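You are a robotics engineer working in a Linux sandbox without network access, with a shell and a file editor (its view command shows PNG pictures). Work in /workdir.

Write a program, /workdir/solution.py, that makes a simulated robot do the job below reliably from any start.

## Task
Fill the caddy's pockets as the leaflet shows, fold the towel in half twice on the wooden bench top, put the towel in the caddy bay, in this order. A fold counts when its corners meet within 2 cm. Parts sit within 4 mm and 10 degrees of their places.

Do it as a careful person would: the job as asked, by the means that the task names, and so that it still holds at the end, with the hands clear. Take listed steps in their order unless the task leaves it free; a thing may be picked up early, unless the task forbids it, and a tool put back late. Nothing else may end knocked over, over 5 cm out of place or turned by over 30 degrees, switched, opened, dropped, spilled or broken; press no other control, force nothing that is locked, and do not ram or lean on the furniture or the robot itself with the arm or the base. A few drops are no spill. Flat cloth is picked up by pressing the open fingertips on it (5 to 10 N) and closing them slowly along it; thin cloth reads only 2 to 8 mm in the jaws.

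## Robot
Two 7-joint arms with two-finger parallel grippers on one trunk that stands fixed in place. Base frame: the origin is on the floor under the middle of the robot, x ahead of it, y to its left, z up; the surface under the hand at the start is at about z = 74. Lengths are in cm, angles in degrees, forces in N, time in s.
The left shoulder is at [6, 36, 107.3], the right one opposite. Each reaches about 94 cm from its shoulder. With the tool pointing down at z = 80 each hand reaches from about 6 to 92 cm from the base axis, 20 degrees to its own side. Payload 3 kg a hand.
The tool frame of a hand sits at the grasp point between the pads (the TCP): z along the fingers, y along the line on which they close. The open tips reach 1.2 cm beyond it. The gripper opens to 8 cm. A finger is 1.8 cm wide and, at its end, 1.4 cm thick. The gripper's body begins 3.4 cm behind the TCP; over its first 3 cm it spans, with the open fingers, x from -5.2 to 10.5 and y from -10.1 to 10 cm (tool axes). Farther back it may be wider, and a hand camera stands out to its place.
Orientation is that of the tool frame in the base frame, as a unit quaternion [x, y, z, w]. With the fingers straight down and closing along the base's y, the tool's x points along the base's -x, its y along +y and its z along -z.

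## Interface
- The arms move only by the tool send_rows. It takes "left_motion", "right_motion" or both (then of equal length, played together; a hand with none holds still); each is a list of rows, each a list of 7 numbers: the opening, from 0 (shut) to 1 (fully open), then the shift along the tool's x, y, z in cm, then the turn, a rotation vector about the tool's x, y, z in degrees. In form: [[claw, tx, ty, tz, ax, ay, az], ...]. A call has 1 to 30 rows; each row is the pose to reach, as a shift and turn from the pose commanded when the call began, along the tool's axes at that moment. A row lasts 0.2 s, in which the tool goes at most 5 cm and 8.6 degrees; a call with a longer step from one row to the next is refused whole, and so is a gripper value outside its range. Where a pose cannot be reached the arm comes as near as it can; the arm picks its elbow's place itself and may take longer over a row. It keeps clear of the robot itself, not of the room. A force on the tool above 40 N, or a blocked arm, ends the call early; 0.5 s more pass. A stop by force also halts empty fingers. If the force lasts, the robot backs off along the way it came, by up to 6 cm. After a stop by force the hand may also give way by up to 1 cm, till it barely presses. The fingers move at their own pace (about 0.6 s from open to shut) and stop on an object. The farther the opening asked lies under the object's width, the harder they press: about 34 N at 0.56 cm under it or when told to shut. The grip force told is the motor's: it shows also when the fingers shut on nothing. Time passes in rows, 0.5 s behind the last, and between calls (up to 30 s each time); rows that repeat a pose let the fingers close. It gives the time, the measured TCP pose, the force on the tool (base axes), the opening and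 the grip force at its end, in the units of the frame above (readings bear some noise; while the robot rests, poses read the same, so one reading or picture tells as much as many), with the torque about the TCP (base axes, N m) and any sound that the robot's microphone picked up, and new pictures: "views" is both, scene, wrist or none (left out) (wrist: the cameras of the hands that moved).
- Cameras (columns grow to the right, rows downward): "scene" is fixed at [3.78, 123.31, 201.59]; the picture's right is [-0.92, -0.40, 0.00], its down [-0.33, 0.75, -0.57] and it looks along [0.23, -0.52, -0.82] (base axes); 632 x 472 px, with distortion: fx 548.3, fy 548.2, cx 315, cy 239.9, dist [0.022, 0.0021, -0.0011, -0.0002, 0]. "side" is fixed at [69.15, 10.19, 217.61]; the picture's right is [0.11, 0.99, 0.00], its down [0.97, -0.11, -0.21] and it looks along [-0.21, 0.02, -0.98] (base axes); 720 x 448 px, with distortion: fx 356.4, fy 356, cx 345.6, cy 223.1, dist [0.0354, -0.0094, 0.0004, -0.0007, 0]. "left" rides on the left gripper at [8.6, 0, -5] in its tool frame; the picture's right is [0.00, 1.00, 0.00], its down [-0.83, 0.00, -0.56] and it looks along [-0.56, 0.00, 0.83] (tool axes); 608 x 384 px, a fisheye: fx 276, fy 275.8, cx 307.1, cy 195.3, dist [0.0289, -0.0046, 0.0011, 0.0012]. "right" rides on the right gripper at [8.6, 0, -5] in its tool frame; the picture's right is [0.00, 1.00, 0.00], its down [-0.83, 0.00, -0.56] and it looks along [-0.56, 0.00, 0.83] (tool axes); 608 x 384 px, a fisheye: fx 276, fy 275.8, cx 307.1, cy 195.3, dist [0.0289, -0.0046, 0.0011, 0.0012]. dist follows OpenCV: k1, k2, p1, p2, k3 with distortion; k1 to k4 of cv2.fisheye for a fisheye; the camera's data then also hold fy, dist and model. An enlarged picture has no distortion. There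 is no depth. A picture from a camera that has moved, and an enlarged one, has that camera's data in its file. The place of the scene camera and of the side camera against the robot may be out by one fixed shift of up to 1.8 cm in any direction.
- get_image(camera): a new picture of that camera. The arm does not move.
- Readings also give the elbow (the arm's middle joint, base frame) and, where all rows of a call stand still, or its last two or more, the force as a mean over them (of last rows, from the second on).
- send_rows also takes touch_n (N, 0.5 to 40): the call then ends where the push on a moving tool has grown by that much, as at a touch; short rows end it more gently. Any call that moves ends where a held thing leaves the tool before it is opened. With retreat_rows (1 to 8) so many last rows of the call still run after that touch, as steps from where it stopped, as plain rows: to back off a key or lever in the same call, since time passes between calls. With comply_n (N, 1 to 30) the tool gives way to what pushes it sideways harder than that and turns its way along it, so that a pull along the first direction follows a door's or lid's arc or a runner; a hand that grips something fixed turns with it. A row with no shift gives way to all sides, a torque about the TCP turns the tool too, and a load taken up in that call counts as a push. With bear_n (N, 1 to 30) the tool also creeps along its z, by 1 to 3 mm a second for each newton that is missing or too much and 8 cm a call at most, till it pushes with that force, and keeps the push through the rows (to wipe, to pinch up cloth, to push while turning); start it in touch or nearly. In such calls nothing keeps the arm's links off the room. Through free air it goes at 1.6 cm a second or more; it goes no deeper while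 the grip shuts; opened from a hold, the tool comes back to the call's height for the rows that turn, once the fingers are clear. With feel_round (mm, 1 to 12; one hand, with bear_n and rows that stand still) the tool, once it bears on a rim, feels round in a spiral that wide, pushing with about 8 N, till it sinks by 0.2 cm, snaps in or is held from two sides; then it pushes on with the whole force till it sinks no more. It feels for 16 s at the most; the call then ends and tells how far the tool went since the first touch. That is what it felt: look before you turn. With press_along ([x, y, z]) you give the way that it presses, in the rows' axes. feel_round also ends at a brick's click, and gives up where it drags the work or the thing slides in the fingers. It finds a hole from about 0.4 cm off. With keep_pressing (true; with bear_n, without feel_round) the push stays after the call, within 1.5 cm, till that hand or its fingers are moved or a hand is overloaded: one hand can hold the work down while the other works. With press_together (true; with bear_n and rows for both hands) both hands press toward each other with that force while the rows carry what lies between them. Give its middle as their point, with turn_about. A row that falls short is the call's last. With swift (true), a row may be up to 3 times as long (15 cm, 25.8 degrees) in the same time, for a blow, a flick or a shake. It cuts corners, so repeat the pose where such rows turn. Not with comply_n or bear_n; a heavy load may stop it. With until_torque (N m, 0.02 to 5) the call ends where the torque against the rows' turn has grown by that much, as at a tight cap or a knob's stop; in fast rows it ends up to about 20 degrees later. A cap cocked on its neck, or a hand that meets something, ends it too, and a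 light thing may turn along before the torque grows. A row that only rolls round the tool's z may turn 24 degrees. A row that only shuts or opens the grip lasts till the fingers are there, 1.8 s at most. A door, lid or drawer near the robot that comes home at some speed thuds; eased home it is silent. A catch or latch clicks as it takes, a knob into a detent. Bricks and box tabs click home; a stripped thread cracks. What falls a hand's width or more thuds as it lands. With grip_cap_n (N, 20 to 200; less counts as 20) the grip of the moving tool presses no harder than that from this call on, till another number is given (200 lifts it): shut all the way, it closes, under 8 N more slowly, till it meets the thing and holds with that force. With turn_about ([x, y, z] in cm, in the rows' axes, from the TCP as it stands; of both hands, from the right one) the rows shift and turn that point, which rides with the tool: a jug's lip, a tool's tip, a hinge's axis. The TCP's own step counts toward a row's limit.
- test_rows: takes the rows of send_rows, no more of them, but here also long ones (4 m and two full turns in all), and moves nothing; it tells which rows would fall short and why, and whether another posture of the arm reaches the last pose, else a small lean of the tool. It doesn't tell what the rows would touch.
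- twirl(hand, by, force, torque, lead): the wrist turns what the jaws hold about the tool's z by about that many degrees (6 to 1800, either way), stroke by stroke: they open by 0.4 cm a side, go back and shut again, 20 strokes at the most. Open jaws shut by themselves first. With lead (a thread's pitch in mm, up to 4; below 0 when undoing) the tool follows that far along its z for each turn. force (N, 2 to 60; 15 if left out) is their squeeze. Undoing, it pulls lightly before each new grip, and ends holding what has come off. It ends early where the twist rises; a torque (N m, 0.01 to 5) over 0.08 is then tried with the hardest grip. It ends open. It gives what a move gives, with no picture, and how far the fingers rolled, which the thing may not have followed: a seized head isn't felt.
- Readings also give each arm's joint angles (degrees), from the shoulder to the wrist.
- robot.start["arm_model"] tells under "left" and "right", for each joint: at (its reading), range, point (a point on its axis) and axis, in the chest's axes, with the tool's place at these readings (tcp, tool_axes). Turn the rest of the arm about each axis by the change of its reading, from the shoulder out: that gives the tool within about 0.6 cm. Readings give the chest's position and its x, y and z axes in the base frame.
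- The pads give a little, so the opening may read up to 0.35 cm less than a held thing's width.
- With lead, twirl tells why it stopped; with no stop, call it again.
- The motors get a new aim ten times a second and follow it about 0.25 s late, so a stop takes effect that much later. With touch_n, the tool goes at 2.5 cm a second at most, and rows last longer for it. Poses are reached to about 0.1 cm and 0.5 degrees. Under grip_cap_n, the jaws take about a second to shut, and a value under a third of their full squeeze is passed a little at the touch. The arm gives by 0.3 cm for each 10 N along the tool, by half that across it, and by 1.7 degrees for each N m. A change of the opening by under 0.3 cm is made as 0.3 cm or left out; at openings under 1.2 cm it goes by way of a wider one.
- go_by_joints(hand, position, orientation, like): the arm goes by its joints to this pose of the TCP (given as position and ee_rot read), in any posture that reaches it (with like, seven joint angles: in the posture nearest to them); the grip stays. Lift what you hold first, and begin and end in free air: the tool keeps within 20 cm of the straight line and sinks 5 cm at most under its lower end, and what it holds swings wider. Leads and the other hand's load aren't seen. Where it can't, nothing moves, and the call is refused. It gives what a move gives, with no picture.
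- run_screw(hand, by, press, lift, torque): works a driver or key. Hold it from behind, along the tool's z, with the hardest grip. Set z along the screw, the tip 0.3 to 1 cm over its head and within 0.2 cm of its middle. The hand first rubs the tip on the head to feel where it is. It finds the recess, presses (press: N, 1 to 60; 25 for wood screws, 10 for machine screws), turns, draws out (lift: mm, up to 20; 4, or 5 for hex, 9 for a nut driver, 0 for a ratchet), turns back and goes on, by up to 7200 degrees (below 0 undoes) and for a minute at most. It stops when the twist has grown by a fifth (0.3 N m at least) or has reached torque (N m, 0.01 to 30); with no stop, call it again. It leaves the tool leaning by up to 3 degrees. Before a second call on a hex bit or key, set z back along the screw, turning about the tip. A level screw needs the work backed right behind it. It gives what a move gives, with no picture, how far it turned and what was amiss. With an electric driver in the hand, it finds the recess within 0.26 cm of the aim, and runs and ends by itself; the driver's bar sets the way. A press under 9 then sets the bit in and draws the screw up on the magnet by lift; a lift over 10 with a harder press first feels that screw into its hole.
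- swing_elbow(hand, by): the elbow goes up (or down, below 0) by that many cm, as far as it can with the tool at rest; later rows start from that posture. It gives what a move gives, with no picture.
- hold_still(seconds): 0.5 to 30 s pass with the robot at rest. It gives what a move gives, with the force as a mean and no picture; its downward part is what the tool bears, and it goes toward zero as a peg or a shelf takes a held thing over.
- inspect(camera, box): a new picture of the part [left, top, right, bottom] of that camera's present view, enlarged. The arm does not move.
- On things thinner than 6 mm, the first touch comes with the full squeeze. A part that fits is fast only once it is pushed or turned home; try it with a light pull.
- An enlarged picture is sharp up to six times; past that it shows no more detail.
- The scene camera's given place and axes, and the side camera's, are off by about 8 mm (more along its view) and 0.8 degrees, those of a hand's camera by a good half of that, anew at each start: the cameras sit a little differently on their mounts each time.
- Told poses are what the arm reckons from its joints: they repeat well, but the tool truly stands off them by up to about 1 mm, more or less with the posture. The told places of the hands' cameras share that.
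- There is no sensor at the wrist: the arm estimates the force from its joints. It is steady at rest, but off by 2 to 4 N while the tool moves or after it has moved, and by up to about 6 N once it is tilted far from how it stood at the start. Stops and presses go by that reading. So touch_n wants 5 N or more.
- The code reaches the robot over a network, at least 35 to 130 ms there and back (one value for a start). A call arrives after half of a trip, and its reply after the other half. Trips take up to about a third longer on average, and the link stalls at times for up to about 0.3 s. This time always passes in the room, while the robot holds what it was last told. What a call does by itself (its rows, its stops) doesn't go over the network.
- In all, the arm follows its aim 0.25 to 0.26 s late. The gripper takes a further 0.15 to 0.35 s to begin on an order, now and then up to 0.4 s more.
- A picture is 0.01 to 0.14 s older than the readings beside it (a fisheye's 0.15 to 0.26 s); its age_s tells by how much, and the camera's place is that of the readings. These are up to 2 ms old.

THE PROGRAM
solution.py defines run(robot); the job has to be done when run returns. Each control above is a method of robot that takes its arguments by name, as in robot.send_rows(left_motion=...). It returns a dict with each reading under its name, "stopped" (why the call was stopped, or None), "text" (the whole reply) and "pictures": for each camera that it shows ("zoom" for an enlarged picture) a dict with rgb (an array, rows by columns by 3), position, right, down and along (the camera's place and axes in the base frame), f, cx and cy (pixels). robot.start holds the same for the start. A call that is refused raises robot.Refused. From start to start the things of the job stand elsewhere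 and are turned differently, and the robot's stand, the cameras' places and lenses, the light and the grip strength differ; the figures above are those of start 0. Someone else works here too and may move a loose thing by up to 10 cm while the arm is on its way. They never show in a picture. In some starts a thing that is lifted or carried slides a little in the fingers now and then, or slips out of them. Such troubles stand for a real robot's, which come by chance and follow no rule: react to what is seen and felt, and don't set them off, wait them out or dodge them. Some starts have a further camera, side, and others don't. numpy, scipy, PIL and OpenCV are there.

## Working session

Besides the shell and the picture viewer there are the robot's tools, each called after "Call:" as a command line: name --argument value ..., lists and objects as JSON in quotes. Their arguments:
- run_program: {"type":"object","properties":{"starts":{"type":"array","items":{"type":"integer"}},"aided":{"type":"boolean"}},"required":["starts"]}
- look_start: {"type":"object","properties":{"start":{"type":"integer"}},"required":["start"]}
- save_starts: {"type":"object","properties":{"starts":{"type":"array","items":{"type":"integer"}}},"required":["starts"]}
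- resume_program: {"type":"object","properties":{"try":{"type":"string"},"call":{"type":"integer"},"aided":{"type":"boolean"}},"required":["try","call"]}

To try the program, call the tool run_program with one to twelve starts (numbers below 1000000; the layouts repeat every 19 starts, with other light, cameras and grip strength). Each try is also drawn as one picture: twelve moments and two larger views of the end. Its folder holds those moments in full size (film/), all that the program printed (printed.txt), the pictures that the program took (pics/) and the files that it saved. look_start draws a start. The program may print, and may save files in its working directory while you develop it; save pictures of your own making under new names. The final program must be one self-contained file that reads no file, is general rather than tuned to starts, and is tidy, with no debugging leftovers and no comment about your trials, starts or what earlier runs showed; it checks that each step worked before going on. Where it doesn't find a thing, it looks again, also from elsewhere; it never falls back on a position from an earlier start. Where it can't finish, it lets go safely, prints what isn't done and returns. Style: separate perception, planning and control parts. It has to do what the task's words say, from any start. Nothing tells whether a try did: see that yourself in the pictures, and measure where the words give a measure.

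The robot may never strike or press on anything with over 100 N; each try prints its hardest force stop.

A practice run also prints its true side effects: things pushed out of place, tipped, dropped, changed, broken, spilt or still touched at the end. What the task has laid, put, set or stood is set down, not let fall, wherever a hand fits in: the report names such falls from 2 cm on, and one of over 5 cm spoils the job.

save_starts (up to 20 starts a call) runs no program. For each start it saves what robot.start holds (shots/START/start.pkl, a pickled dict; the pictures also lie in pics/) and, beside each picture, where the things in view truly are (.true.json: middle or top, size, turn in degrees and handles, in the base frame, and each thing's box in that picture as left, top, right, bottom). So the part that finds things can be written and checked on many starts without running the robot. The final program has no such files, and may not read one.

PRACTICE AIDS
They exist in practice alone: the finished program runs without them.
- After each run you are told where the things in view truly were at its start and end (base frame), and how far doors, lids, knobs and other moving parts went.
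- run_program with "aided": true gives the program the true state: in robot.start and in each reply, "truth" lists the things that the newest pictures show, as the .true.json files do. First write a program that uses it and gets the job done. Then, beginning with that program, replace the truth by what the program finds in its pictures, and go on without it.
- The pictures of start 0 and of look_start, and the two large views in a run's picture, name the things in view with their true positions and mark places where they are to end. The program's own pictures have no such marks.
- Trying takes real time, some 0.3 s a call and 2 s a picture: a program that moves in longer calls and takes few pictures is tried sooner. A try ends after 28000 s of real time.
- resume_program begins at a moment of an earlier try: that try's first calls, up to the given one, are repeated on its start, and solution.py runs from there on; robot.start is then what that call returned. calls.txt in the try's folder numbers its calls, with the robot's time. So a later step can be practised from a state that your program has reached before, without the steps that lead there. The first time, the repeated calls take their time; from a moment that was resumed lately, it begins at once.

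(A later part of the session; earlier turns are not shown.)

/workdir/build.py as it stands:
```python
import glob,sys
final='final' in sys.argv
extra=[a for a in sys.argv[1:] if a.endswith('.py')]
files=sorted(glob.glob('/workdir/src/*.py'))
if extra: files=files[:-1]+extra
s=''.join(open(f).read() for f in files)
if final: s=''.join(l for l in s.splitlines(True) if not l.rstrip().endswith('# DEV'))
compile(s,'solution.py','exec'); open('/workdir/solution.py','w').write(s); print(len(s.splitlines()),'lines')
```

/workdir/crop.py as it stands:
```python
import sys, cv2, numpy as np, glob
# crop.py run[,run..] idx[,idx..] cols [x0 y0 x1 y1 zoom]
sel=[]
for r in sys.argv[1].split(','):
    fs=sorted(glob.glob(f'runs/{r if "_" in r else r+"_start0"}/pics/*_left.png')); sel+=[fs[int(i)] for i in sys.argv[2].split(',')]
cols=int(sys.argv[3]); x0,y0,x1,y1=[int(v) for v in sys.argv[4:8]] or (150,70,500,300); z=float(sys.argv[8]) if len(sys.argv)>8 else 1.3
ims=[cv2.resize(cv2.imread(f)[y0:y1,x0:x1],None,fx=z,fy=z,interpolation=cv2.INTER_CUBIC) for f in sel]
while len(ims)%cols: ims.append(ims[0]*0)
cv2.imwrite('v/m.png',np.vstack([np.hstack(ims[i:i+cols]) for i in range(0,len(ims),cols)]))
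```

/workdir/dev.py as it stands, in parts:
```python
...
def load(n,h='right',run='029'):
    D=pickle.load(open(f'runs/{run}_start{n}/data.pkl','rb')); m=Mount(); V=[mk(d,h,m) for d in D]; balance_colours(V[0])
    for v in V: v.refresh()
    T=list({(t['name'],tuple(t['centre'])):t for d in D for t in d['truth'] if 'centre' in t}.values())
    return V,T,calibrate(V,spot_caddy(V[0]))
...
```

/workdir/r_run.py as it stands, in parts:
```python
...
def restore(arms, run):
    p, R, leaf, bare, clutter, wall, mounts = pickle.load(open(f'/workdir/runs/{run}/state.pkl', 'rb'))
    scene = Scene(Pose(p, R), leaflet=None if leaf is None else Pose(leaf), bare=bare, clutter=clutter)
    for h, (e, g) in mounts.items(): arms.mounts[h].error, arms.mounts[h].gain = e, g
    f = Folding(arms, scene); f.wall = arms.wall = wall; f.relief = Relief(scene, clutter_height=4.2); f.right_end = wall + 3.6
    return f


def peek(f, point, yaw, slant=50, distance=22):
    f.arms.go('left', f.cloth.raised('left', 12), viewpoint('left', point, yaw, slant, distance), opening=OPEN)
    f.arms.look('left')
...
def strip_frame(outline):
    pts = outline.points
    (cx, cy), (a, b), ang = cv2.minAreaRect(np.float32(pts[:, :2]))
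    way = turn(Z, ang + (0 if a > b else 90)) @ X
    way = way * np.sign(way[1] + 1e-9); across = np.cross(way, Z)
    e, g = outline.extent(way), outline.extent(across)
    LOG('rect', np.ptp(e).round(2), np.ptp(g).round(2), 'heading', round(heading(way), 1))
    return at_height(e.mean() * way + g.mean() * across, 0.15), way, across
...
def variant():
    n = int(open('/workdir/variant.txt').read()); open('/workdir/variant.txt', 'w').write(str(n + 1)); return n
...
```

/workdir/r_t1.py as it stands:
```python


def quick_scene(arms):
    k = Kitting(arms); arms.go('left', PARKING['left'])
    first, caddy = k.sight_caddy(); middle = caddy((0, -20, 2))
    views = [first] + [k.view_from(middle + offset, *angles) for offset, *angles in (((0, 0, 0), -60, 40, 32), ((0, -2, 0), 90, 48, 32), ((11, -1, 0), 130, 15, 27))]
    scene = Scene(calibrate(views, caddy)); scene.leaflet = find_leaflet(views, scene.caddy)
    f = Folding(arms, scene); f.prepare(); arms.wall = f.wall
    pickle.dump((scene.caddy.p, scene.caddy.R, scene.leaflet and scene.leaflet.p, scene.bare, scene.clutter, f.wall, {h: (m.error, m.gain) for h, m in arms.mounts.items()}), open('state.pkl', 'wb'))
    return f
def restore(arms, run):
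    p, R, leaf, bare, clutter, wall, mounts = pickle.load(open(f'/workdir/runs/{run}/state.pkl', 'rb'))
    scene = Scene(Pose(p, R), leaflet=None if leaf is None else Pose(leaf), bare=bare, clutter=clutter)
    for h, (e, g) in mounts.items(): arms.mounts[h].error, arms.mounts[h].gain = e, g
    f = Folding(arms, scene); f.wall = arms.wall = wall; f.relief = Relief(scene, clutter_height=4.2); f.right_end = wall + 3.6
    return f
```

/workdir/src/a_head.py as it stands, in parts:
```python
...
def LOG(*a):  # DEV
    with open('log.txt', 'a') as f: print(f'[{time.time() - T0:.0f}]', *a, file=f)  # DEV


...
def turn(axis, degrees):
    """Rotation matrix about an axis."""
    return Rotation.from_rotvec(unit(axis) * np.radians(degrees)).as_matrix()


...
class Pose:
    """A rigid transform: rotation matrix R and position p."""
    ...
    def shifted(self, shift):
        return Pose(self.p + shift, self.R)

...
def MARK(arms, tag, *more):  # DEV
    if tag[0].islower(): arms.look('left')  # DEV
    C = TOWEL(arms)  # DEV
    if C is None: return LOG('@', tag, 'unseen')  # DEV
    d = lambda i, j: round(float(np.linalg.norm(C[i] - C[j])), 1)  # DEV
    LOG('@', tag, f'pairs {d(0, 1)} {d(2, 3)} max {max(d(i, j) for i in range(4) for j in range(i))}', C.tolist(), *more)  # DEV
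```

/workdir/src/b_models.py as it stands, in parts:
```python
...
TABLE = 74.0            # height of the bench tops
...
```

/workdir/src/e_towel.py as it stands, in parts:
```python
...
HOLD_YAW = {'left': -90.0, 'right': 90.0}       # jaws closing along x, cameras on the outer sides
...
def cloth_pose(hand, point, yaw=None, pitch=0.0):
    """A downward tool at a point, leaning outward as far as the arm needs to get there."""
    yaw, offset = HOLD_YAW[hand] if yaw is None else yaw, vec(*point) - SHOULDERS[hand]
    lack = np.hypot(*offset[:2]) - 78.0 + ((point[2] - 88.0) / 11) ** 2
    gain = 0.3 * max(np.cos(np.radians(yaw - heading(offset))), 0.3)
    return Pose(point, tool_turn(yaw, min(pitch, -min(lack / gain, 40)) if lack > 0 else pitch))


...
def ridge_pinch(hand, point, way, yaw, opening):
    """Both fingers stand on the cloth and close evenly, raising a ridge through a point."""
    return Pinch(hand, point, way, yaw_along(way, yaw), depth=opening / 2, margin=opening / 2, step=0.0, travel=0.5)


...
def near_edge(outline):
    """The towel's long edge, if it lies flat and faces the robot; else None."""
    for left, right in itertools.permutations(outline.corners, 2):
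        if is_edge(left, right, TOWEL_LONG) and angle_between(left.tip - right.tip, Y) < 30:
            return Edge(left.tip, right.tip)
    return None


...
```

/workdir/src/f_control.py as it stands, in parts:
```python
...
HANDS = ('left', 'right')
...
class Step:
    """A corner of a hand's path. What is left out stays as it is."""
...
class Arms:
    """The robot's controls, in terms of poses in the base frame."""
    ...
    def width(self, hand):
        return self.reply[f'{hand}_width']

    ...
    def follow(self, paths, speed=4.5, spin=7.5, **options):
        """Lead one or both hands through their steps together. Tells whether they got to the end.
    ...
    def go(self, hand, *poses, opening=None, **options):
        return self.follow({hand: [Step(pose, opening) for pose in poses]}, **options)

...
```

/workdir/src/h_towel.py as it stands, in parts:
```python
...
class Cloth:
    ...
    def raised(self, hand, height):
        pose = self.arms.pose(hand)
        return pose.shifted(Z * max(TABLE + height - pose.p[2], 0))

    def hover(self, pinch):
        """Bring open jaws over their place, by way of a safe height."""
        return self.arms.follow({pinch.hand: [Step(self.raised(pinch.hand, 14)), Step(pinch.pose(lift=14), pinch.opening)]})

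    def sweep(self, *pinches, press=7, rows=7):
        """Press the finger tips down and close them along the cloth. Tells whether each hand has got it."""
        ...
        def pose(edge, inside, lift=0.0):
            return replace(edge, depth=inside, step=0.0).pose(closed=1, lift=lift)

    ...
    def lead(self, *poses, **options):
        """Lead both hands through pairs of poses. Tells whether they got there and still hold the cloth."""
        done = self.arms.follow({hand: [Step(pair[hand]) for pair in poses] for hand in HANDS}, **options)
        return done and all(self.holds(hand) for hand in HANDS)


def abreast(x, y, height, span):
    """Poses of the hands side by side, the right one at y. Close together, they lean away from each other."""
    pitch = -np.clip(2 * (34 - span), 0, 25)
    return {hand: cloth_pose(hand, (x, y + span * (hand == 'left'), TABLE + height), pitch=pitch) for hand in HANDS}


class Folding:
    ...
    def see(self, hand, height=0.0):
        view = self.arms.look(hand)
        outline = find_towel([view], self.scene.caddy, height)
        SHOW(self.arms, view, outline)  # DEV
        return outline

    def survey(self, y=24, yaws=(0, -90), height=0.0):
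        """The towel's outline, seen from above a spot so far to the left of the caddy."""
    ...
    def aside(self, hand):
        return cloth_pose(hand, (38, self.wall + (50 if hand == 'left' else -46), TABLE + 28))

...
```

```bash
cd /workdir && cat runs/060_start0/log.txt | cut -c1-330; echo; cat runs/041_start0/log.txt | cut -c1-330; ls runs | tail -50 | tr '\n' ' '
```

```text
[13] #0 127.0 [[60.9, 27.0, 75.6], [35.0, 28.6, 74.2], [38.4, 67.8, 74.3], [58.5, 60.6, 74.2]] area 980 [(35.1,28.9 a90 s38/26), (61.4,26.6 a92 s26/5), (63.9,54.2 a129 s28/4), (56.3,65.6 a127 s9/18), (38.7,67.3 a91 s18/39)]
[13] Edge(left=array([38.7 , 67.31, 74.15]), right=array([35.13, 28.9 , 74.15]))
[13] fits [True, True]
[102] @ gathered pairs 23.3 22.7 max 45.9 [[59.7, 26.3, 75.4], [36.5, 28.4, 74.2], [40.1, 67.8, 74.3], [62.4, 64.2, 76.6]] (array([52.14, 64.47, 75.42]), 2.65) (array([49.02, 29.31, 75.47]), 2.62)
[166] @ shut pairs 20.5 22.4 max 45.3 [[57.5, 25.8, 75.1], [37.1, 28.1, 74.2], [40.5, 67.8, 74.3], [62.4, 63.7, 76.6]] (array([52.1 , 64.45, 75.47]), 0.24) (array([48.93, 29.26, 75.49]), 0.27)
[191] @ hang 1 pairs 3.5 5.0 max 40.1 [[28.9, 24.4, 83.7], [27.4, 25.0, 80.6], [27.7, 64.4, 80.7], [31.9, 62.6, 82.7]] [27.97 62.58 94.02] [27.96 27.16 94.  ]
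[225] @ held 1 pairs 2.1 1.1 max 40.4 [[40.2, 24.3, 74.1], [38.2, 24.9, 74.3], [38.0, 64.6, 74.3], [38.6, 63.7, 74.1]] [50.03 62.45 76.16] [50.05 27.15 76.25]
[252] #1 182.7 [[41.1, 24.2, 74.1], [39.1, 24.7, 74.4], [38.2, 64.4, 74.3], [38.8, 63.6, 74.1]] area 530 [(39.2,25.0 a106 s39/4), (51.9,25.0 a89 s11/39), (51.9,63.8 a88 s39/13), (38.5,64.0 a90 s13/39)]
[252] @ FOLD1 pairs 2.1 1.0 max 40.3 [[41.1, 24.2, 74.1], [39.1, 24.7, 74.4], [38.2, 64.4, 74.3], [38.8, 63.6, 74.1]]
[252] rect 39.04 14.09 heading 90.5

[14] #0 127.0 [[60.9, 27.0, 75.6], [35.0, 28.6, 74.2], [38.4, 67.8, 74.3], [58.5, 60.6, 74.2]] area 983 [(61.6,26.5 a90 s26/5), (64.0,53.9 a131 s27/3), (56.6,65.6 a127 s9/18), (38.8,67.3 a91 s18/38), (35.3,28.9 a87 s38/26)]
[14] fits [True, True]
[36] sweep left [51.86 64.53] yaw -95 -> [51.88 64.6  75.44] w0.27 right [48.66 29.28] yaw 85 -> [48.7  29.37 75.45] w0.39
[50] @ hang 1 pairs 9.2 4.2 max 39.0 [[34.1, 26.6, 85.1], [26.1, 25.6, 80.6], [27.2, 64.6, 80.6], [31.1, 63.9, 82.1]] [28.09 62.97 93.85] [27.95 27.61 93.67]
[69] @ held 1 pairs 2.3 0.9 max 40.3 [[40.3, 24.7, 74.1], [38.1, 25.2, 74.2], [38.0, 64.9, 74.6], [38.0, 64.1, 74.1]] [49.92 63.08 76.16] [49.93 27.58 76.23]
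[89] #1 162.8 [[40.4, 24.8, 74.1], [38.2, 25.3, 74.2], [38.1, 64.9, 74.6], [38.1, 64.2, 74.1]] area 505 [(38.4,25.9 a102 s38/5), (51.1,25.8 a88 s10/38), (51.3,64.2 a92 s38/13), (38.5,64.4 a93 s13/39)]
[89] @ FOLD1 pairs 2.3 0.9 max 40.2 [[40.4, 24.8, 74.1], [38.2, 25.3, 74.2], [38.1, 64.9, 74.6], [38.1, 64.2, 74.1]]
[89] rect 38.77 13.41 heading 89.9
[109] sweep left [44.46 45.02] yaw -0 -> [44.45 45.07 75.44] w0.25
[127] @ hang 2 pairs 4.2 4.6 max 5.1 [[44.4, 61.0, 77.7], [42.1, 57.6, 78.7], [39.6, 62.0, 78.2], [43.8, 60.7, 77.0]] [44.07 61.23 97.85]
[149] @ held 2 pairs 4.6 6.9 max 6.9 [[44.9, 49.2, 74.7], [42.1, 45.6, 74.1], [39.0, 49.9, 74.5], [45.6, 48.1, 74.1]] [44.01 31.33 76.68]
[163] #2 193.2 [[45.0, 48.9, 74.6], [42.2, 45.4, 74.1], [38.9, 49.4, 74.4], [45.6, 47.7, 74.1]] area 287 [(36.8,30.1 a91 s19/13), (49.9,27.8 a81 s13/7), (54.5,43.1 a137 s14/3), (52.4,47.5 a136 s2/8), (39.3,49.0 a92 s5/19)]
[163] @ FOLD2 pairs 4.5 6.9 max 6.9 [[45.0, 48.9, 74.6], [42.2, 45.4, 74.1], [38.9, 49.4, 74.4], [45.6, 47.7, 74.1]]
[163] rect 20.25 15.63 heading 80.9
[173] #3 200.3 [[45.0, 48.9, 74.6], [42.2, 45.4, 74.1], [38.9, 49.4, 74.4], [45.6, 47.7, 74.1]] area 286 [(37.1,30.1 a94 s18/13), (50.7,28.8 a76 s13/5), (54.8,42.6 a140 s9/3), (53.6,47.5 a133 s3/8), (39.1,48.7 a94 s5/19)]
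[173] rect 19.78 16.13 heading 82.9
[194] sweep left [44.63 29.16] yaw -7 -> [45.21 33.88 75.55] w0.46
[196] @ pinched pairs 4.7 7.0 max 7.0 [[44.4, 48.8, 74.6], [41.6, 45.1, 74.1], [38.2, 49.2, 74.4], [45.0, 47.4, 74.1]] [45.21 33.88 75.55]
[217] @ hang 3 pairs 3.7 5.7 max 6.3 [[42.3, 42.4, 82.9], [41.1, 39.4, 84.6], [38.9, 45.0, 82.7], [42.7, 40.9, 81.7]] [46.24 41.8  98.81]
[245] @ carry pairs 3.6 6.4 max 7.1 [[34.3, 17.0, 80.2], [30.9, 17.4, 81.4], [36.8, 21.1, 80.2], [32.8, 16.3, 78.8]] [33.48 13.   96.  ]
[259] @ carry pairs 4.1 7.8 max 8.2 [[35.4, 18.5, 77.3], [31.4, 18.3, 76.6], [38.7, 21.5, 74.7], [35.7, 14.6, 76.8]] [42.48 13.02 83.  ]
[274] @ carry pairs 2.3 6.8 max 6.8 [[42.3, 19.6, 74.7], [41.0, 18.9, 76.4], [42.9, 21.8, 74.7], [41.0, 15.3, 75.1]] [53.48 13.06 79.  ]
[285] @ carry pairs 2.4 6.8 max 6.8 [[48.4, 19.6, 74.7], [47.2, 18.9, 76.6], [48.7, 22.0, 74.7], [46.8, 15.5, 75.0]] [59.98 13.07 77.6 ]
[304] #4 231.9 [[48.2, 19.6, 74.7], [46.9, 18.8, 76.5], [48.7, 22.0, 74.7], [46.8, 15.4, 74.9]] area 268 [(45.6,8.2 a117 s10/4), (49.5,21.7 a131 s15/5)]
[304] @ STOWED pairs 2.4 6.9 max 6.9 [[48.2, 19.6, 74.7], [46.9, 18.8, 76.5], [48.7, 22.0, 74.7], [46.8, 15.4, 74.9]]
030_start29 031_start19 032_start0 032_start2 032_start9 033_start1 033_start10 033_start12 033_start17 033_start3 033_start6 034_start0 034_start10 034_start14 034_start4 034_start9 035_start0 035_start14 035_start4 035_start9 036_start14 037_start1 038_start0 038_start1 038_start10 038_start14 038_start4 038_start9 039_start0 040_start0 041_start0 042_start0 043_start0 044_start0 045_start0 046_start0 047_start0 048_start0 049_start0 050_start0 051_start0 052_start0 053_start0 054_start0 055_start0 056_start0 057_start0 058_start0 059_start0 060_start0 
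```

```bash
cd /workdir && cat r_t2.py; cat src/g_parts.py | sed -n 1,80p; cat shots/0/pics/*scene.true.json 2>/dev/null | head -5; ls shots/0 shots/0/pics; python - <<'E'
import json,glob
f=glob.glob('/workdir/shots/0/**/*.true.json',recursive=True)
for x in f[:1]:
    for t in json.load(open(x)) if isinstance(json.load(open(x)),list) else json.load(open(x))['things']:
        if 'towel' in t['name'] or 'bay' in t['name']: print(t)
E
```

```text
def run(robot):
    arms = Arms(robot); f = quick_scene(arms)
    try:
        for i in range(4):
            edge = f.spread(); LOG('SPREAD', arms.reply['time_s'])
            edge = f.fold_lengthwise(edge); f.let_go()
            if edge: break
        edge = edge and f.fold_across(edge)
        edge and f.stow(edge)
    except Stuck as e: LOG('STUCK', e)
    except Exception: LOG(__import__('traceback').format_exc())


# ======================================================================================
# The job, first step: the parts go into their pockets
# ======================================================================================

WIDE_SEARCH = (1.5, 1.0, 0.6, 0.4, 0.25, 0.2)
PARKING = {'left': Pose((36, 62, 106), tool_turn(0)), 'right': Pose((36, -45, 106), tool_turn(0))}


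class Kitting:
    """Fills the caddy's pockets with the right hand."""
    hand = 'right'

    def __init__(self, arms):
        self.arms, self.scene, self.planner = arms, None, None

    # ---- looking

    def fly(self, end, opening=None, load=None):
        """Move over everything to a pose; load is a part in the jaws and its grip."""
        start = self.arms.pose(self.hand)
        points = hand_points(OPEN)
        if load:
            points = np.vstack([points, load[1].frame.inv()(part_points(load[0].kind))])
        relief = Relief(self.scene, without=load[:1] if load else ())
        up, across, _ = flight(self.hand, start, end, relief, points)
        return self.arms.follow({self.hand: [Step(up), Step(across, opening)]})

    def view_from(self, target, yaw, slant, distance):
        pose = viewpoint(self.hand, target, yaw, slant, distance)
        if self.scene and self.scene.clutter is not None:
            self.fly(pose, OPEN)
        else:
            self.arms.go(self.hand, pose, opening=OPEN)
        return self.arms.look(self.hand)

    def sight_caddy(self):
        """A picture from above that shows the caddy, and the caddy's rough pose."""
        for y in (-12, 10, -34):
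            view = self.view_from(vec(50, y, TABLE), 0, 20, 42)
            if self.scene is None:
                balance_colours(view)
            caddy = spot_caddy(view)
            if caddy:
                return view, caddy
        raise Stuck('the caddy was not found')

    def survey(self, side=0.0):
        """Look at the caddy and the spares from five sides and bring the scene up to date."""
        first, caddy = self.sight_caddy()
        middle = caddy((0, -20, 2)) + side * Y
        views = [first] + [self.view_from(middle + offset, *angles) for offset, *angles in
                           (((0, 0, 0), -60, 40, 32), ((-9, -1, 0), 30, 12, 27),
                            ((0, -2, 0), 90, 48, 32), ((11, -1, 0), 130, 15, 27))]
        if self.scene is None:
            self.scene = Scene(calibrate(views, caddy))
            self.scene.leaflet = find_leaflet(views, self.scene.caddy)
            self.planner = MovePlanner(self.hand, self.scene, functools.partial(self.arms.can_reach, self.hand))
        else:
            self.scene.move_caddy(refit_caddy(views, caddy, [], WIDE_SEARCH)[0])
        scene = self.scene
        scene.board = find_board(views, scene.caddy)
        known = [rated(fit_level(part, views, (0.5, 0.3, 0.2)), views) if scene.is_home(part)
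                 else polish(part, views, scene)[1] for part in scene.parts]
        scene.parts = [part for part in known if part.quality > 0.4]
        missing = [kind for kind, _, _ in POCKETS]
        for part in scene.parts:
            missing.remove(part.kind)
        if missing:
            y = scene.caddy.p[1]
            scene.parts += find_parts(views, missing, scene, (26, y - 52 + min(side, 0), TABLE + 0.3),
                                      (80, y + 15 + max(side, 0), TABLE + 9))
        map_benches(views, scene)
        LOG('survey', scene.caddy, 'mount', self.arms.mounts['right'].error, *[f'\n    {p.kind.name} {p.centre} T{p.tilt:.0f} y{heading(p.pose.R[:, 0]):.0f} q{p.quality:.2f} {"home" * scene.is_home(p)}' for p in scene.parts])  # DEV

    def examine(self, part):
        """Look at a part from both its ends and from above. Tells whether it is still there."""
        along = heading(part.pose.R[:, 2] if part.tilt > 10 else part.pose.R[:, 1])
        middle = middle_yaw(self.hand, part.centre)
{"time_s": 0.0, "things": [{"name": "spare servo", "centre": [42.7, -13.2, 77.2], "size": [5.4, 2.0, 4.2], "yaw": -90.0, "tilt": 0, "foot_top_z": [75.1, 79.3], "box": [363, 95, 373, 113]}, {"name": "grease pot", "centre": [53.1, -10.1, 77.6], "size": [3.2, 3.2, 5.0], "yaw": -118.0, "tilt": 0, "foot_top_z": [75.1, 80.1], "box": [330, 91, 341, 109]}, {"name": "fuse case", "centre": [38.1, -13.2, 77.3], "size": [4.5, 2.3, 4.4], "yaw": -90.0, "tilt": 0, "foot_top_z": [75.1, 79.5], "box": [375, 97, 387, 117]}, {"name": "spare motor", "centre": [47.7, -13.2, 78.5], "size": [3.6, 3.6, 6.8], "yaw": -90.0, "tilt": 0, "foot_top_z": [75.1, 81.9], "box": [348, 89, 359, 108]}, {"name": "purple cell", "centre": [62.9, -11.0, 78.6], "size": [2.1, 2.1, 7.0], "yaw": -90.0, "tilt":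 0, "foot_top_z": [75.1, 82.1], "box": [306, 79, 313, 96]}, {"name": "purple cell", "centre": [62.9, -15.4, 78.6], "size": [2.1, 2.1, 7.0], "yaw": -90.0, "tilt": 0, "foot_top_z": [75.1, 82.1], "box": [312, 71, 317, 88]}, {"name": "battery pack", "centre": [54.4, -23.1, 75.0], "size": [5.6, 2.0, 7.2], "yaw": -175.0, "tilt": 90, "foot_top_z": [74.0, 76.0], "box": [337, 73, 355, 91]}, {"name": "towel", "centre": [50.5, 39.5, 76.1], "corners": [[40.3, 40.3, 76.7], [43.1, 29.8, 74.1], [59.7, 38.9, 75.8], [53.2, 50.4, 75.6]], "top_z": 81.2, "own_corners": [[55.9, 37.6, 74.1], [53.2, 50.4, 75.6], [51.2, 48.2, 74.1], [39.9, 30.4, 74.1]], "lies_open": 0.25, "box": [241, 191, 325, 241]}, {"name": "wooden bench top", "top": [67.5, 37.0, 74.0], "size": [118.0, 72.0], "yaw": 90.0}, {"name": "caddy bay", "top": [50.5, 13.0, 74.6], "size": [19.6, 29.8], "yaw": -90.0}, {"name": "processor module", "centre": [57.1, -52.8, 76.4], "size": [5.7, 2.2, 2.2], "yaw": -90.0, "tilt": 0, "foot_top_z": [75.3, 77.5]}, {"name": "cube relay", "centre": [62.7, -57.3, 76.9], "size": [2.8, 2.8, 3.3], "yaw": -90.0, "tilt": 0, "foot_top_z": [75.3, 78.6]}, {"name": "cube relay", "centre": [62.7, -51.1, 76.9], "size": [2.8, 2.8, 3.3], "yaw": -90.0, "tilt": 0, "foot_top_z": [75.3, 78.6]}, {"name": "module board", "centre": [65.5, -57.3, 75.0], "size": [19.6, 22.4, 2.1], "yaw": -90.0, "tilt": 0, "foot_top_z": [74.0, 76.1], "box": [326, 0, 377, 44]}, {"name": "driver module", "centre": [68.3, -57.3, 76.6], "size": [2.0, 2.6, 2.7], "yaw": -90.0, "tilt": 0, "foot_top_z": [75.3, 78.0]}, {"name": "driver module", "centre": [68.3, -51.3, 76.6], "size": [2.0, 2.6, 2.7], "yaw": -90.0, "tilt": 0, "foot_top_z": [75.3, 78.0]}]}shots/0:
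pics
start.pkl

shots/0/pics:
000_left.json
000_left.png
000_left.true.json
000_right.json
000_right.png
000_right.true.json
000_scene.json
000_scene.png
000_scene.true.json
000_side.json
000_side.png
000_side.true.json
{'name': 'towel', 'centre': [50.5, 39.5, 76.1], 'corners': [[40.3, 40.3, 76.7], [43.1, 29.8, 74.1], [59.7, 38.9, 75.8], [53.2, 50.4, 75.6]], 'top_z': 81.2, 'own_corners': [[55.9, 37.6, 74.1], [53.2, 50.4, 75.6], [51.2, 48.2, 74.1], [39.9, 30.4, 74.1]], 'lies_open': 0.25, 'box': [383, 230, 437, 266]}
{'name': 'caddy bay', 'top': [50.5, 13.0, 74.6], 'size': [19.6, 29.8], 'yaw': -90.0}
```

```bash
cd /workdir
cat >> r_d1.py <<'E'
def drapeB(f, opening=8.0, mid=13.75, low=2.6, inset=1.6, roll=20, rows=10):
    arms, cloth = f.arms, f.cloth
    edge = near_edge(f.survey()); LOG(edge)
    P = [ridge_pinch(h, (edge.left - inset * edge.along if h == 'left' else edge.right + inset * edge.along) + mid * edge.inward, -edge.inward, HOLD_YAW[h], opening) for h in HANDS]
    for p in P: cloth.hover(p)
    if not cloth.sweep(*P, rows=rows): return False
    MARK(arms, 'shut', *[(arms.pose(p.hand).p, arms.width(p.hand)) for p in P])
    span = np.linalg.norm(arms.pose('left').p - arms.pose('right').p); y = f.wall + 2.2 + inset
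    cloth.lead({h: cloth.raised(h, 8) for h in HANDS}, abreast(44, y, 18, span), abreast(28, y, 18, span), speed=3)
    MARK(arms, 'hang 1', arms.pose('left').p, arms.pose('right').p)
    lean = lambda pair, a: {h: Pose(p.p, turn(Y, a) @ p.R) for h, p in pair.items()}
    cloth.lead(abreast(27.5, y, 7, span), abreast(32, y, 3.5, span), lean(abreast(44, y, 3.2, span), roll), lean(abreast(48, y, low, span), roll), speed=2)
    MARK(arms, 'held 1', arms.pose('left').p, arms.pose('right').p)
    ends = {h: arms.pose(h).shifted(2.5 * X) for h in HANDS}
    arms.follow({h: [Step(e, 5.0, rows=4), Step(rows=2), Step(e.shifted(4 * X + 2 * Z)), Step(e.shifted(5 * X + 9 * Z))] for h, e in ends.items()}, speed=2)
    arms.go('right', cloth.raised('right', 16), f.aside('right'))
    o = f.survey(yaws=(0,), height=0.15); MARK(arms, 'FOLD1'); c, way, across = strip_frame(o)
    peek(f, c + 3 * across, 150, 55, 26)
    return True
E
cat > r_x.py <<'E'
def run(robot):
    arms = Arms(robot); f = restore(arms, '038_start0'); cloth = f.cloth
    try: drapeB(f)
    except Exception: LOG(__import__('traceback').format_exc())
E
cat r_t1.py r_d1.py r_x.py > r_run.py; python build.py r_run.py
```

```text
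2430 lines
```

Call:
resume_program --try "038_start0" --call 60 --aided true

```text
start 0: the program ran to its end; ended at 171 s after 20 calls; force stops 0; side effects: none; picture: runs/061_start0/film.png
truly, at the start (base frame, cm): spare servo middle [42.7, -13.2, 77.2], turned -90.0 degrees; grease pot middle [53.1, -10.1, 77.6], turned -118.0 degrees; fuse case middle [38.1, -13.2, 77.3], turned -90.0 degrees; spare motor middle [47.7, -13.2, 78.5], turned -90.0 degrees; purple cell middle [62.9, -11.0, 78.6], turned -90.0 degrees; purple cell middle [62.9, -15.4, 78.6], turned -90.0 degrees; battery pack middle [54.4, -23.1, 75.0], turned -175.0 degrees; towel middle [50.5, 39.5, 76.1], its own corners [[55.9, 37.6, 74.1], [53.2, 50.4, 75.6], [51.2, 48.2, 74.1], [39.9, 30.4, 74.1]], 25% lying open; wooden bench top top [67.5, 37.0, 74.0], turned 90.0 degrees; caddy bay top [50.5, 13.0, 74.6], turned -90.0 degrees; processor module middle [57.1, -52.8, 76.4], turned -90.0 degrees; cube relay middle [62.7, -57.3, 76.9], turned -90.0 degrees; cube relay middle [62.7, -51.1, 76.9], turned -90.0 degrees; module board middle [65.5, -57.3, 75.0], turned -90.0 degrees; driver module middle [68.3, -57.3, 76.6], turned -90.0 degrees; driver module middle [68.3, -51.3, 76.6], turned -90.0 degrees
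truly, at the end (base frame, cm): spare servo middle [42.7, -13.2, 77.2], turned -90.0 degrees; grease pot middle [53.1, -10.1, 77.6], turned -118.0 degrees; fuse case middle [38.1, -13.2, 77.3], turned -90.0 degrees; spare motor middle [47.7, -13.2, 78.5], turned -90.0 degrees; purple cell middle [62.9, -11.0, 78.6], turned -90.0 degrees; purple cell middle [62.9, -15.4, 78.6], turned -90.0 degrees; battery pack middle [54.4, -23.1, 75.0], turned -175.0 degrees; towel middle [42.5, 44.2, 74.2], its own corners [[39.2, 24.3, 74.1], [36.0, 24.5, 74.1], [34.2, 64.0, 74.2], [37.9, 63.6, 74.1]], 56% lying open; wooden bench top top [67.5, 37.0, 74.0], turned 90.0 degrees; caddy bay top [50.5, 13.0, 74.6], turned -90.0 degrees; team t-shirt middle [78.5, 60.8, 76.6], its own corners (two of the hem, then the upper outer ends) [[84.0, 63.1, 74.6], [81.4, 58.5, 74.2], [77.6, 64.2, 74.1], [78.6, 46.2, 74.7]], the middle of its top edge [74.5, 57.0, 74.2], 20% lying open; spares board middle [50.5, -13.2, 75.2], turned -90.0 degrees; pit kit leaflet middle [80.0, 23.4, 87.3], turned -94.0 degrees; folded team t-shirt middle [48.9, 77.7, 77.1], turned -89.0 degrees; folded team t-shirt middle [49.8, 78.2, 75.0], turned -91.0 degrees; pit caddy middle [50.5, 9.0, 75.5], turned -90.0 degrees
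```

```bash
cd /workdir && cut -c1-250 runs/061_start0/log.txt; python crop.py 061 -5,-4,-3,-2,-1 3 0 0 608 384 0.8
```

```text
[17] #0 127.0 [[60.9, 27.0, 75.6], [35.0, 28.6, 74.2], [38.4, 67.8, 74.3], [58.5, 60.6, 74.2]] area 986 [(35.3,28.9 a90 s38/26), (61.7,26.4 a90 s26/5), (64.0,53.9 a135 s28/4), (56.4,65.6 a129 s9/17), (38.7,67.2 a91 s18/39)]
[17] Edge(left=array([38.69, 67.25, 74.15]), right=array([35.29, 28.85, 74.15]))
[69] sweep left [52.24 64.44] yaw -95 -> [52.4  64.45 75.49] w0.27 right [49.13 29.23] yaw 85 -> [49.15 29.31 75.48] w0.34
[72] @ shut pairs 15.6 17.7 max 40.9 [[53.8, 28.8, 77.7], [38.7, 27.1, 74.2], [39.2, 66.9, 74.3], [55.7, 60.4, 74.2]] (array([52.4 , 64.45, 75.49]), 0.27) (array([49.15, 29.31, 75.48]), 0.34)
[97] @ hang 1 pairs 9.6 6.9 max 39.2 [[33.5, 26.3, 85.0], [26.4, 24.7, 78.7], [27.0, 63.8, 76.7], [31.2, 62.6, 82.1]] [27.95 62.3  91.75] [28.   27.14 91.59]
[126] @ held 1 pairs 3.2 3.7 max 40.1 [[39.2, 24.3, 74.1], [36.0, 24.5, 74.1], [33.7, 64.0, 74.2], [37.4, 63.7, 74.1]] [47.93 62.53 76.57] [47.86 27.09 76.58]
[131]    SHORT [[11.32, 0.0], [11.53, 0.6]] [<[55.43 62.53 85.57] yaw 89.9 z [-0.34  0.   -0.94]>, <[55.36 27.09 85.58] yaw -90.1 z [-0.34  0.   -0.94]>] time_s: 153.7 | left_position: [48.55, 62.51, 76.58] | left_ee_rot: [0.697, 0.696, -0.122, -0.12
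[157] #1 163.3 [[39.2, 24.3, 74.1], [36.0, 24.5, 74.1], [34.2, 64.0, 74.2], [37.9, 63.6, 74.1]] area 586 [(35.9,25.4 a110 s28/14), (49.8,24.9 a93 s10/39), (49.6,63.2 a87 s38/15), (34.2,63.6 a88 s15/32)]
[157] @ FOLD1 pairs 3.2 3.7 max 40.0 [[39.2, 24.3, 74.1], [36.0, 24.5, 74.1], [34.2, 64.0, 74.2], [37.9, 63.6, 74.1]]
[157] rect 39.04 15.52 heading 90.7
```

View /workdir/v/m.png

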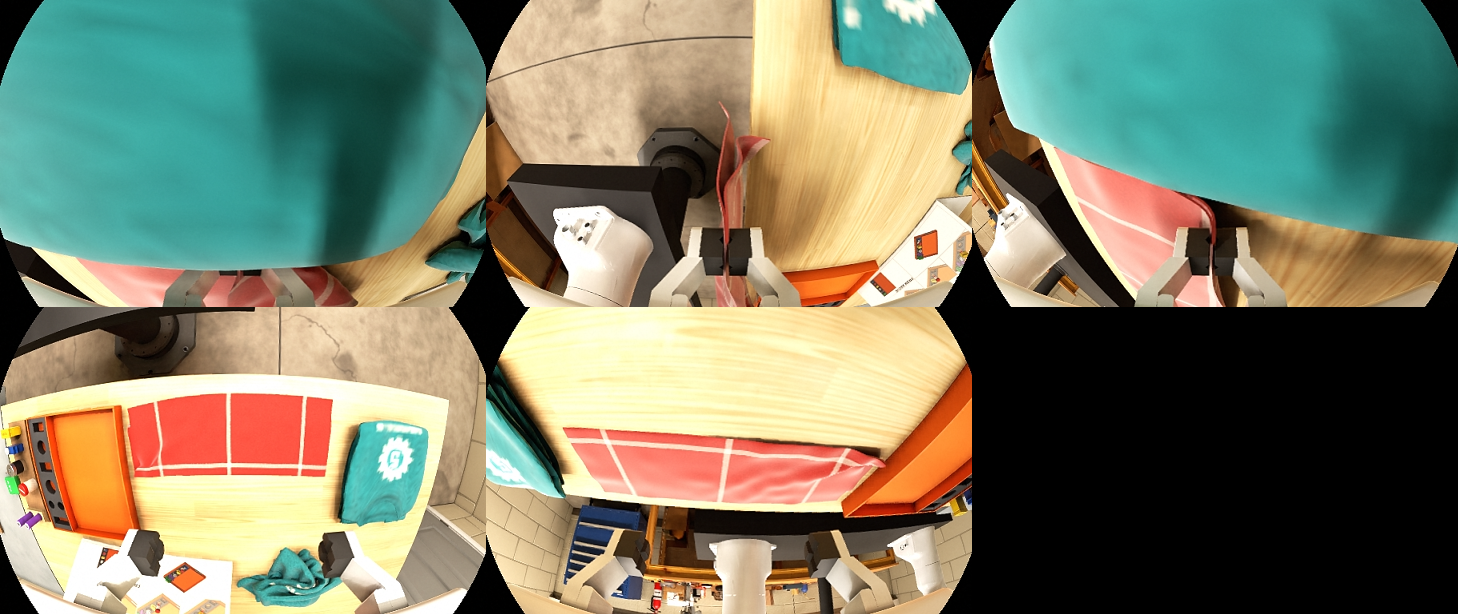

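```bash
cd /workdir && python - <<'E'
s=open('r_d1.py').read()
s=s.replace("arms.follow({h: [Step(e, 5.0, rows=4), Step(rows=2), Step(e.shifted(4 * X + 2 * Z)), Step(e.shifted(5 * X + 9 * Z))] for h, e in ends.items()}, speed=2)\n    arms.go('right', cloth.raised('right', 16), f.aside('right'))\n    o = f.survey(yaws=(0,), height=0.15); MARK(arms, 'FOLD1'); c, way",
"arms.follow({h: [Step(e, 5.0, rows=4), Step(rows=2), Step(cloth_pose(h, e.p + 1 * X + 9 * Z))] for h, e in ends.items()}, speed=2)\n    arms.go('right', cloth.raised('right', 16), f.aside('right'))\n    o = f.survey(yaws=(0,), height=0.15); MARK(arms, 'FOLD1'); c, way")
open('r_d1.py','w').write(s)
E
cat > r_x.py <<'E'
def run(robot):
    arms = Arms(robot); f = restore(arms, '038_start0'); cloth = f.cloth
    try: drapeB(f, opening=4.8, mid=13.45, roll=0, low=2.0)
    except Exception: LOG(__import__('traceback').format_exc())
E
cat r_t1.py r_d1.py r_x.py > r_run.py; python build.py r_run.py
```

```text
2430 lines
```

Call:
resume_program --try "038_start0" --call 60 --aided true

```text
start 0: the program ran to its end; ended at 169 s after 20 calls; force stops 0; side effects: none; picture: runs/062_start0/film.png
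truly, at the start (base frame, cm): spare servo middle [42.7, -13.2, 77.2], turned -90.0 degrees; grease pot middle [53.1, -10.1, 77.6], turned -118.0 degrees; fuse case middle [38.1, -13.2, 77.3], turned -90.0 degrees; spare motor middle [47.7, -13.2, 78.5], turned -90.0 degrees; purple cell middle [62.9, -11.0, 78.6], turned -90.0 degrees; purple cell middle [62.9, -15.4, 78.6], turned -90.0 degrees; battery pack middle [54.4, -23.1, 75.0], turned -175.0 degrees; towel middle [50.5, 39.5, 76.1], its own corners [[55.9, 37.6, 74.1], [53.2, 50.4, 75.6], [51.2, 48.2, 74.1], [39.9, 30.4, 74.1]], 25% lying open; wooden bench top top [67.5, 37.0, 74.0], turned 90.0 degrees; caddy bay top [50.5, 13.0, 74.6], turned -90.0 degrees; processor module middle [57.1, -52.8, 76.4], turned -90.0 degrees; cube relay middle [62.7, -57.3, 76.9], turned -90.0 degrees; cube relay middle [62.7, -51.1, 76.9], turned -90.0 degrees; module board middle [65.5, -57.3, 75.0], turned -90.0 degrees; driver module middle [68.3, -57.3, 76.6], turned -90.0 degrees; driver module middle [68.3, -51.3, 76.6], turned -90.0 degrees
truly, at the end (base frame, cm): spare servo middle [42.7, -13.2, 77.2], turned -90.0 degrees; grease pot middle [53.1, -10.1, 77.6], turned -118.0 degrees; fuse case middle [38.1, -13.2, 77.3], turned -90.0 degrees; spare motor middle [47.7, -13.2, 78.5], turned -90.0 degrees; purple cell middle [62.9, -11.0, 78.6], turned -90.0 degrees; purple cell middle [62.9, -15.4, 78.6], turned -90.0 degrees; battery pack middle [54.4, -23.1, 75.0], turned -175.0 degrees; towel middle [42.4, 44.6, 74.3], its own corners [[37.2, 24.8, 74.1], [36.2, 25.0, 74.6], [36.3, 64.6, 74.5], [36.7, 64.1, 74.1]], 51% lying open; wooden bench top top [67.5, 37.0, 74.0], turned 90.0 degrees; caddy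 bay top [50.5, 13.0, 74.6], turned -90.0 degrees; team t-shirt middle [78.5, 60.8, 76.6], its own corners (two of the hem, then the upper outer ends) [[84.0, 63.1, 74.6], [81.4, 58.5, 74.2], [77.6, 64.2, 74.1], [78.6, 46.2, 74.7]], the middle of its top edge [74.5, 57.0, 74.2], 20% lying open; spares board middle [50.5, -13.2, 75.2], turned -90.0 degrees; pit kit leaflet middle [80.0, 23.4, 87.3], turned -94.0 degrees; folded team t-shirt middle [48.9, 77.7, 77.1], turned -89.0 degrees; folded team t-shirt middle [49.8, 78.2, 75.0], turned -91.0 degrees; pit caddy middle [50.5, 9.0, 75.5], turned -90.0 degrees
```

```bash
cd /workdir && cut -c1-250 runs/062_start0/log.txt
```

```text
[11] #0 127.0 [[60.9, 27.0, 75.6], [35.0, 28.6, 74.2], [38.4, 67.8, 74.3], [58.5, 60.6, 74.2]] area 985 [(35.4,28.8 a92 s38/26), (61.7,26.4 a89 s26/5), (64.0,53.8 a134 s28/3), (56.5,65.5 a129 s9/18), (38.7,67.3 a91 s18/39)]
[11] Edge(left=array([38.69, 67.25, 74.15]), right=array([35.35, 28.85, 74.15]))
[40] sweep left [51.95 64.5 ] yaw -95 -> [51.98 64.5  75.43] w0.25 right [48.89 29.28] yaw 85 -> [48.92 29.31 75.44] w0.24
[43] @ shut pairs 22.6 18.0 max 45.9 [[59.6, 26.3, 75.3], [37.1, 28.3, 74.2], [40.5, 68.0, 74.2], [57.1, 61.1, 74.2]] (array([51.98, 64.5 , 75.43]), 0.25) (array([48.92, 29.31, 75.44]), 0.24)
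[60] @ hang 1 pairs 3.1 4.3 max 39.2 [[30.9, 25.5, 79.8], [28.2, 25.0, 78.4], [27.3, 64.2, 78.5], [31.3, 63.8, 80.0]] [27.98 62.45 91.8 ] [27.92 27.13 91.76]
[80] @ held 1 pairs 1.1 0.7 max 39.8 [[37.1, 24.8, 74.1], [36.1, 25.0, 74.6], [36.1, 64.6, 74.5], [36.4, 64.1, 74.1]] [48.05 62.38 76.05] [48.04 27.07 75.98]
[96] #1 161.4 [[37.2, 24.8, 74.1], [36.2, 25.0, 74.6], [36.3, 64.6, 74.5], [36.7, 64.1, 74.1]] area 523 [(36.6,24.7 a90 s39/13), (49.6,25.3 a88 s13/39), (50.0,63.7 a88 s39/13), (36.7,64.2 a93 s13/39)]
[96] @ FOLD1 pairs 1.1 0.8 max 39.8 [[37.2, 24.8, 74.1], [36.2, 25.0, 74.6], [36.3, 64.6, 74.5], [36.7, 64.1, 74.1]]
[96] rect 39.07 13.83 heading 89.7
```

```bash
cd /workdir && python crop.py 062 -2,-1 2 60 40 560 300 1.5; tail -8 runs/062_start0/calls.txt | cut -c1-120
```

```text
73 150.7 s send_rows
74 150.8 s get_image
75 153.7 s send_rows
76 157.2 s send_rows
77 161.4 s send_rows
78 161.6 s get_image
79 168.4 s send_rows
80 168.5 s get_image
```

View /workdir/v/m.png

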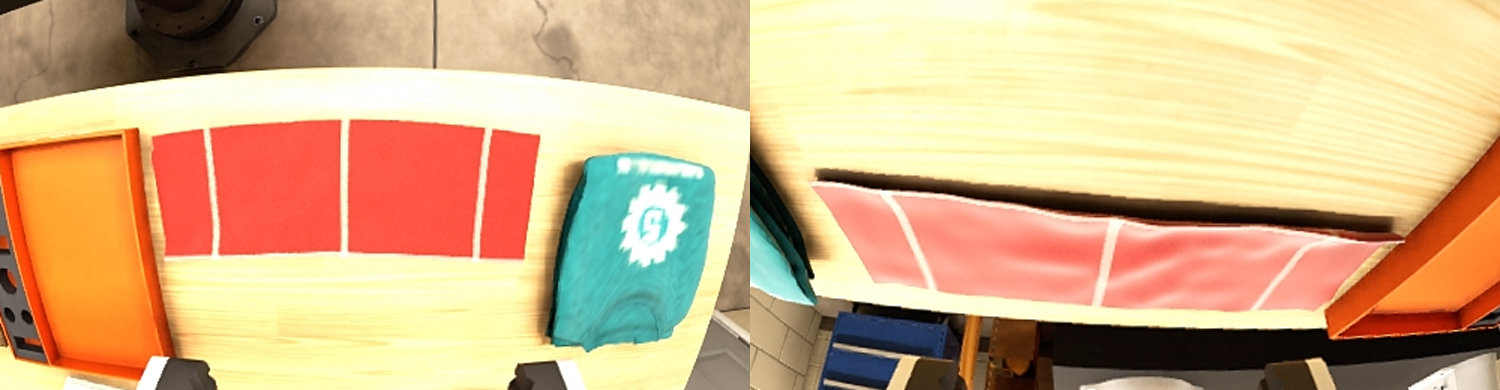

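```bash
cd /workdir
cat >> r_d1.py <<'E'
def drape4(f, opening=4.8, shift=0.0, rows=10, press=11, low=2.0, again=0, need=0.33):
    arms, cloth = f.arms, f.cloth
    o = f.see('left', 0.15); MARK(arms, 'FOLD1')
    c, way, across = strip_frame(o)
    p = ridge_pinch('left', c + shift * across, -way, 0, opening)
    cloth.hover(p); cloth.sweep(p, rows=rows, press=press); MARK(arms, 'shut', arms.width('left'))
    arms.go('left', cloth.raised('left', 7), speed=1.5); MARK(arms, 'lift 2', arms.width('left'))
    if arms.width('left') < need: return
    at = lambda x, y, h, yaw=0: cloth_pose('left', (x, f.wall + y, TABLE + h), yaw)
    arms.go('left', cloth.raised('left', 16), at(44, 24, 26), speed=2)
    arms.go('left', at(27, 22, 26, -90), speed=2, spin=5)
    MARK(arms, 'hang 2', arms.pose('left').p, arms.width('left'))
    arms.go('left', at(27.5, 22, 7, -90), at(32, 22, 3.5, -90), at(52, 22, 3, -90), at(55, 22, low, -90), speed=2)
    MARK(arms, 'held 2', arms.pose('left').p)
    e = arms.pose('left').shifted(2.5 * X)
    arms.follow({'left': [Step(e, 5.0, rows=4), Step(rows=2), Step(e.shifted(1 * X + 9 * Z))]}, speed=2)
    o = f.survey(22, yaws=(0,), height=0.4); MARK(arms, 'FOLD2'); c, way, across = strip_frame(o)
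    peek(f, c, 100, 55, 26)
E
cat > r_x.py <<'E'
def run(robot):
    arms = Arms(robot); f = restore(arms, '038_start0'); cloth = f.cloth
    try: drape4(f, **[dict(), dict(shift=3.8, press=9)][variant()])
    except Exception: LOG(__import__('traceback').format_exc())
E
echo 0 > variant.txt; cat r_t1.py r_d1.py r_x.py > r_run.py; python build.py r_run.py
```

```text
2448 lines
```

Call:
resume_program --try "062_start0" --call 77 --aided true

```text
start 0: the program ran to its end; ended at 175 s after 8 calls; force stops 0; side effects: shop towel is still touched; picture: runs/063_start0/film.png
truly, at the start (base frame, cm): spare servo middle [42.7, -13.2, 77.2], turned -90.0 degrees; grease pot middle [53.1, -10.1, 77.6], turned -118.0 degrees; fuse case middle [38.1, -13.2, 77.3], turned -90.0 degrees; spare motor middle [47.7, -13.2, 78.5], turned -90.0 degrees; purple cell middle [62.9, -11.0, 78.6], turned -90.0 degrees; purple cell middle [62.9, -15.4, 78.6], turned -90.0 degrees; battery pack middle [54.4, -23.1, 75.0], turned -175.0 degrees; towel middle [50.5, 39.5, 76.1], its own corners [[55.9, 37.6, 74.1], [53.2, 50.4, 75.6], [51.2, 48.2, 74.1], [39.9, 30.4, 74.1]], 25% lying open; wooden bench top top [67.5, 37.0, 74.0], turned 90.0 degrees; caddy bay top [50.5, 13.0, 74.6], turned -90.0 degrees; processor module middle [57.1, -52.8, 76.4], turned -90.0 degrees; cube relay middle [62.7, -57.3, 76.9], turned -90.0 degrees; cube relay middle [62.7, -51.1, 76.9], turned -90.0 degrees; module board middle [65.5, -57.3, 75.0], turned -90.0 degrees; driver module middle [68.3, -57.3, 76.6], turned -90.0 degrees; driver module middle [68.3, -51.3, 76.6], turned -90.0 degrees
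truly, at the end (base frame, cm): spare servo middle [42.7, -13.2, 77.2], turned -90.0 degrees; grease pot middle [53.1, -10.1, 77.6], turned -118.0 degrees; fuse case middle [38.1, -13.2, 77.3], turned -90.0 degrees; spare motor middle [47.7, -13.2, 78.5], turned -90.0 degrees; purple cell middle [62.9, -11.0, 78.6], turned -90.0 degrees; purple cell middle [62.9, -15.4, 78.6], turned -90.0 degrees; battery pack middle [54.4, -23.1, 75.0], turned -175.0 degrees; towel middle [42.8, 44.7, 75.6], its own corners [[38.2, 27.8, 74.1], [37.2, 28.1, 74.5], [36.6, 61.4, 74.4], [36.9, 61.2, 74.1]], 42% lying open; wooden bench top top [67.5, 37.0, 74.0], turned 90.0 degrees; caddy bay top [50.5, 13.0, 74.6], turned -90.0 degrees; spares board middle [50.5, -13.2, 75.2], turned -90.0 degrees; folded team t-shirt middle [48.9, 77.7, 77.1], turned -89.0 degrees; folded team t-shirt middle [49.8, 78.2, 75.0], turned -91.0 degrees; team t-shirt middle [78.5, 60.8, 76.6], its own corners (two of the hem, then the upper outer ends) [[84.0, 63.1, 74.6], [81.4, 58.5, 74.2], [77.6, 64.2, 74.1], [78.6, 46.2, 74.7]], the middle of its top edge [74.5, 57.0, 74.2], 20% lying open; pit caddy middle [50.5, 9.0, 75.5], turned -90.0 degrees; pit kit leaflet middle [80.0, 23.4, 87.3], turned -94.0 degrees
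```

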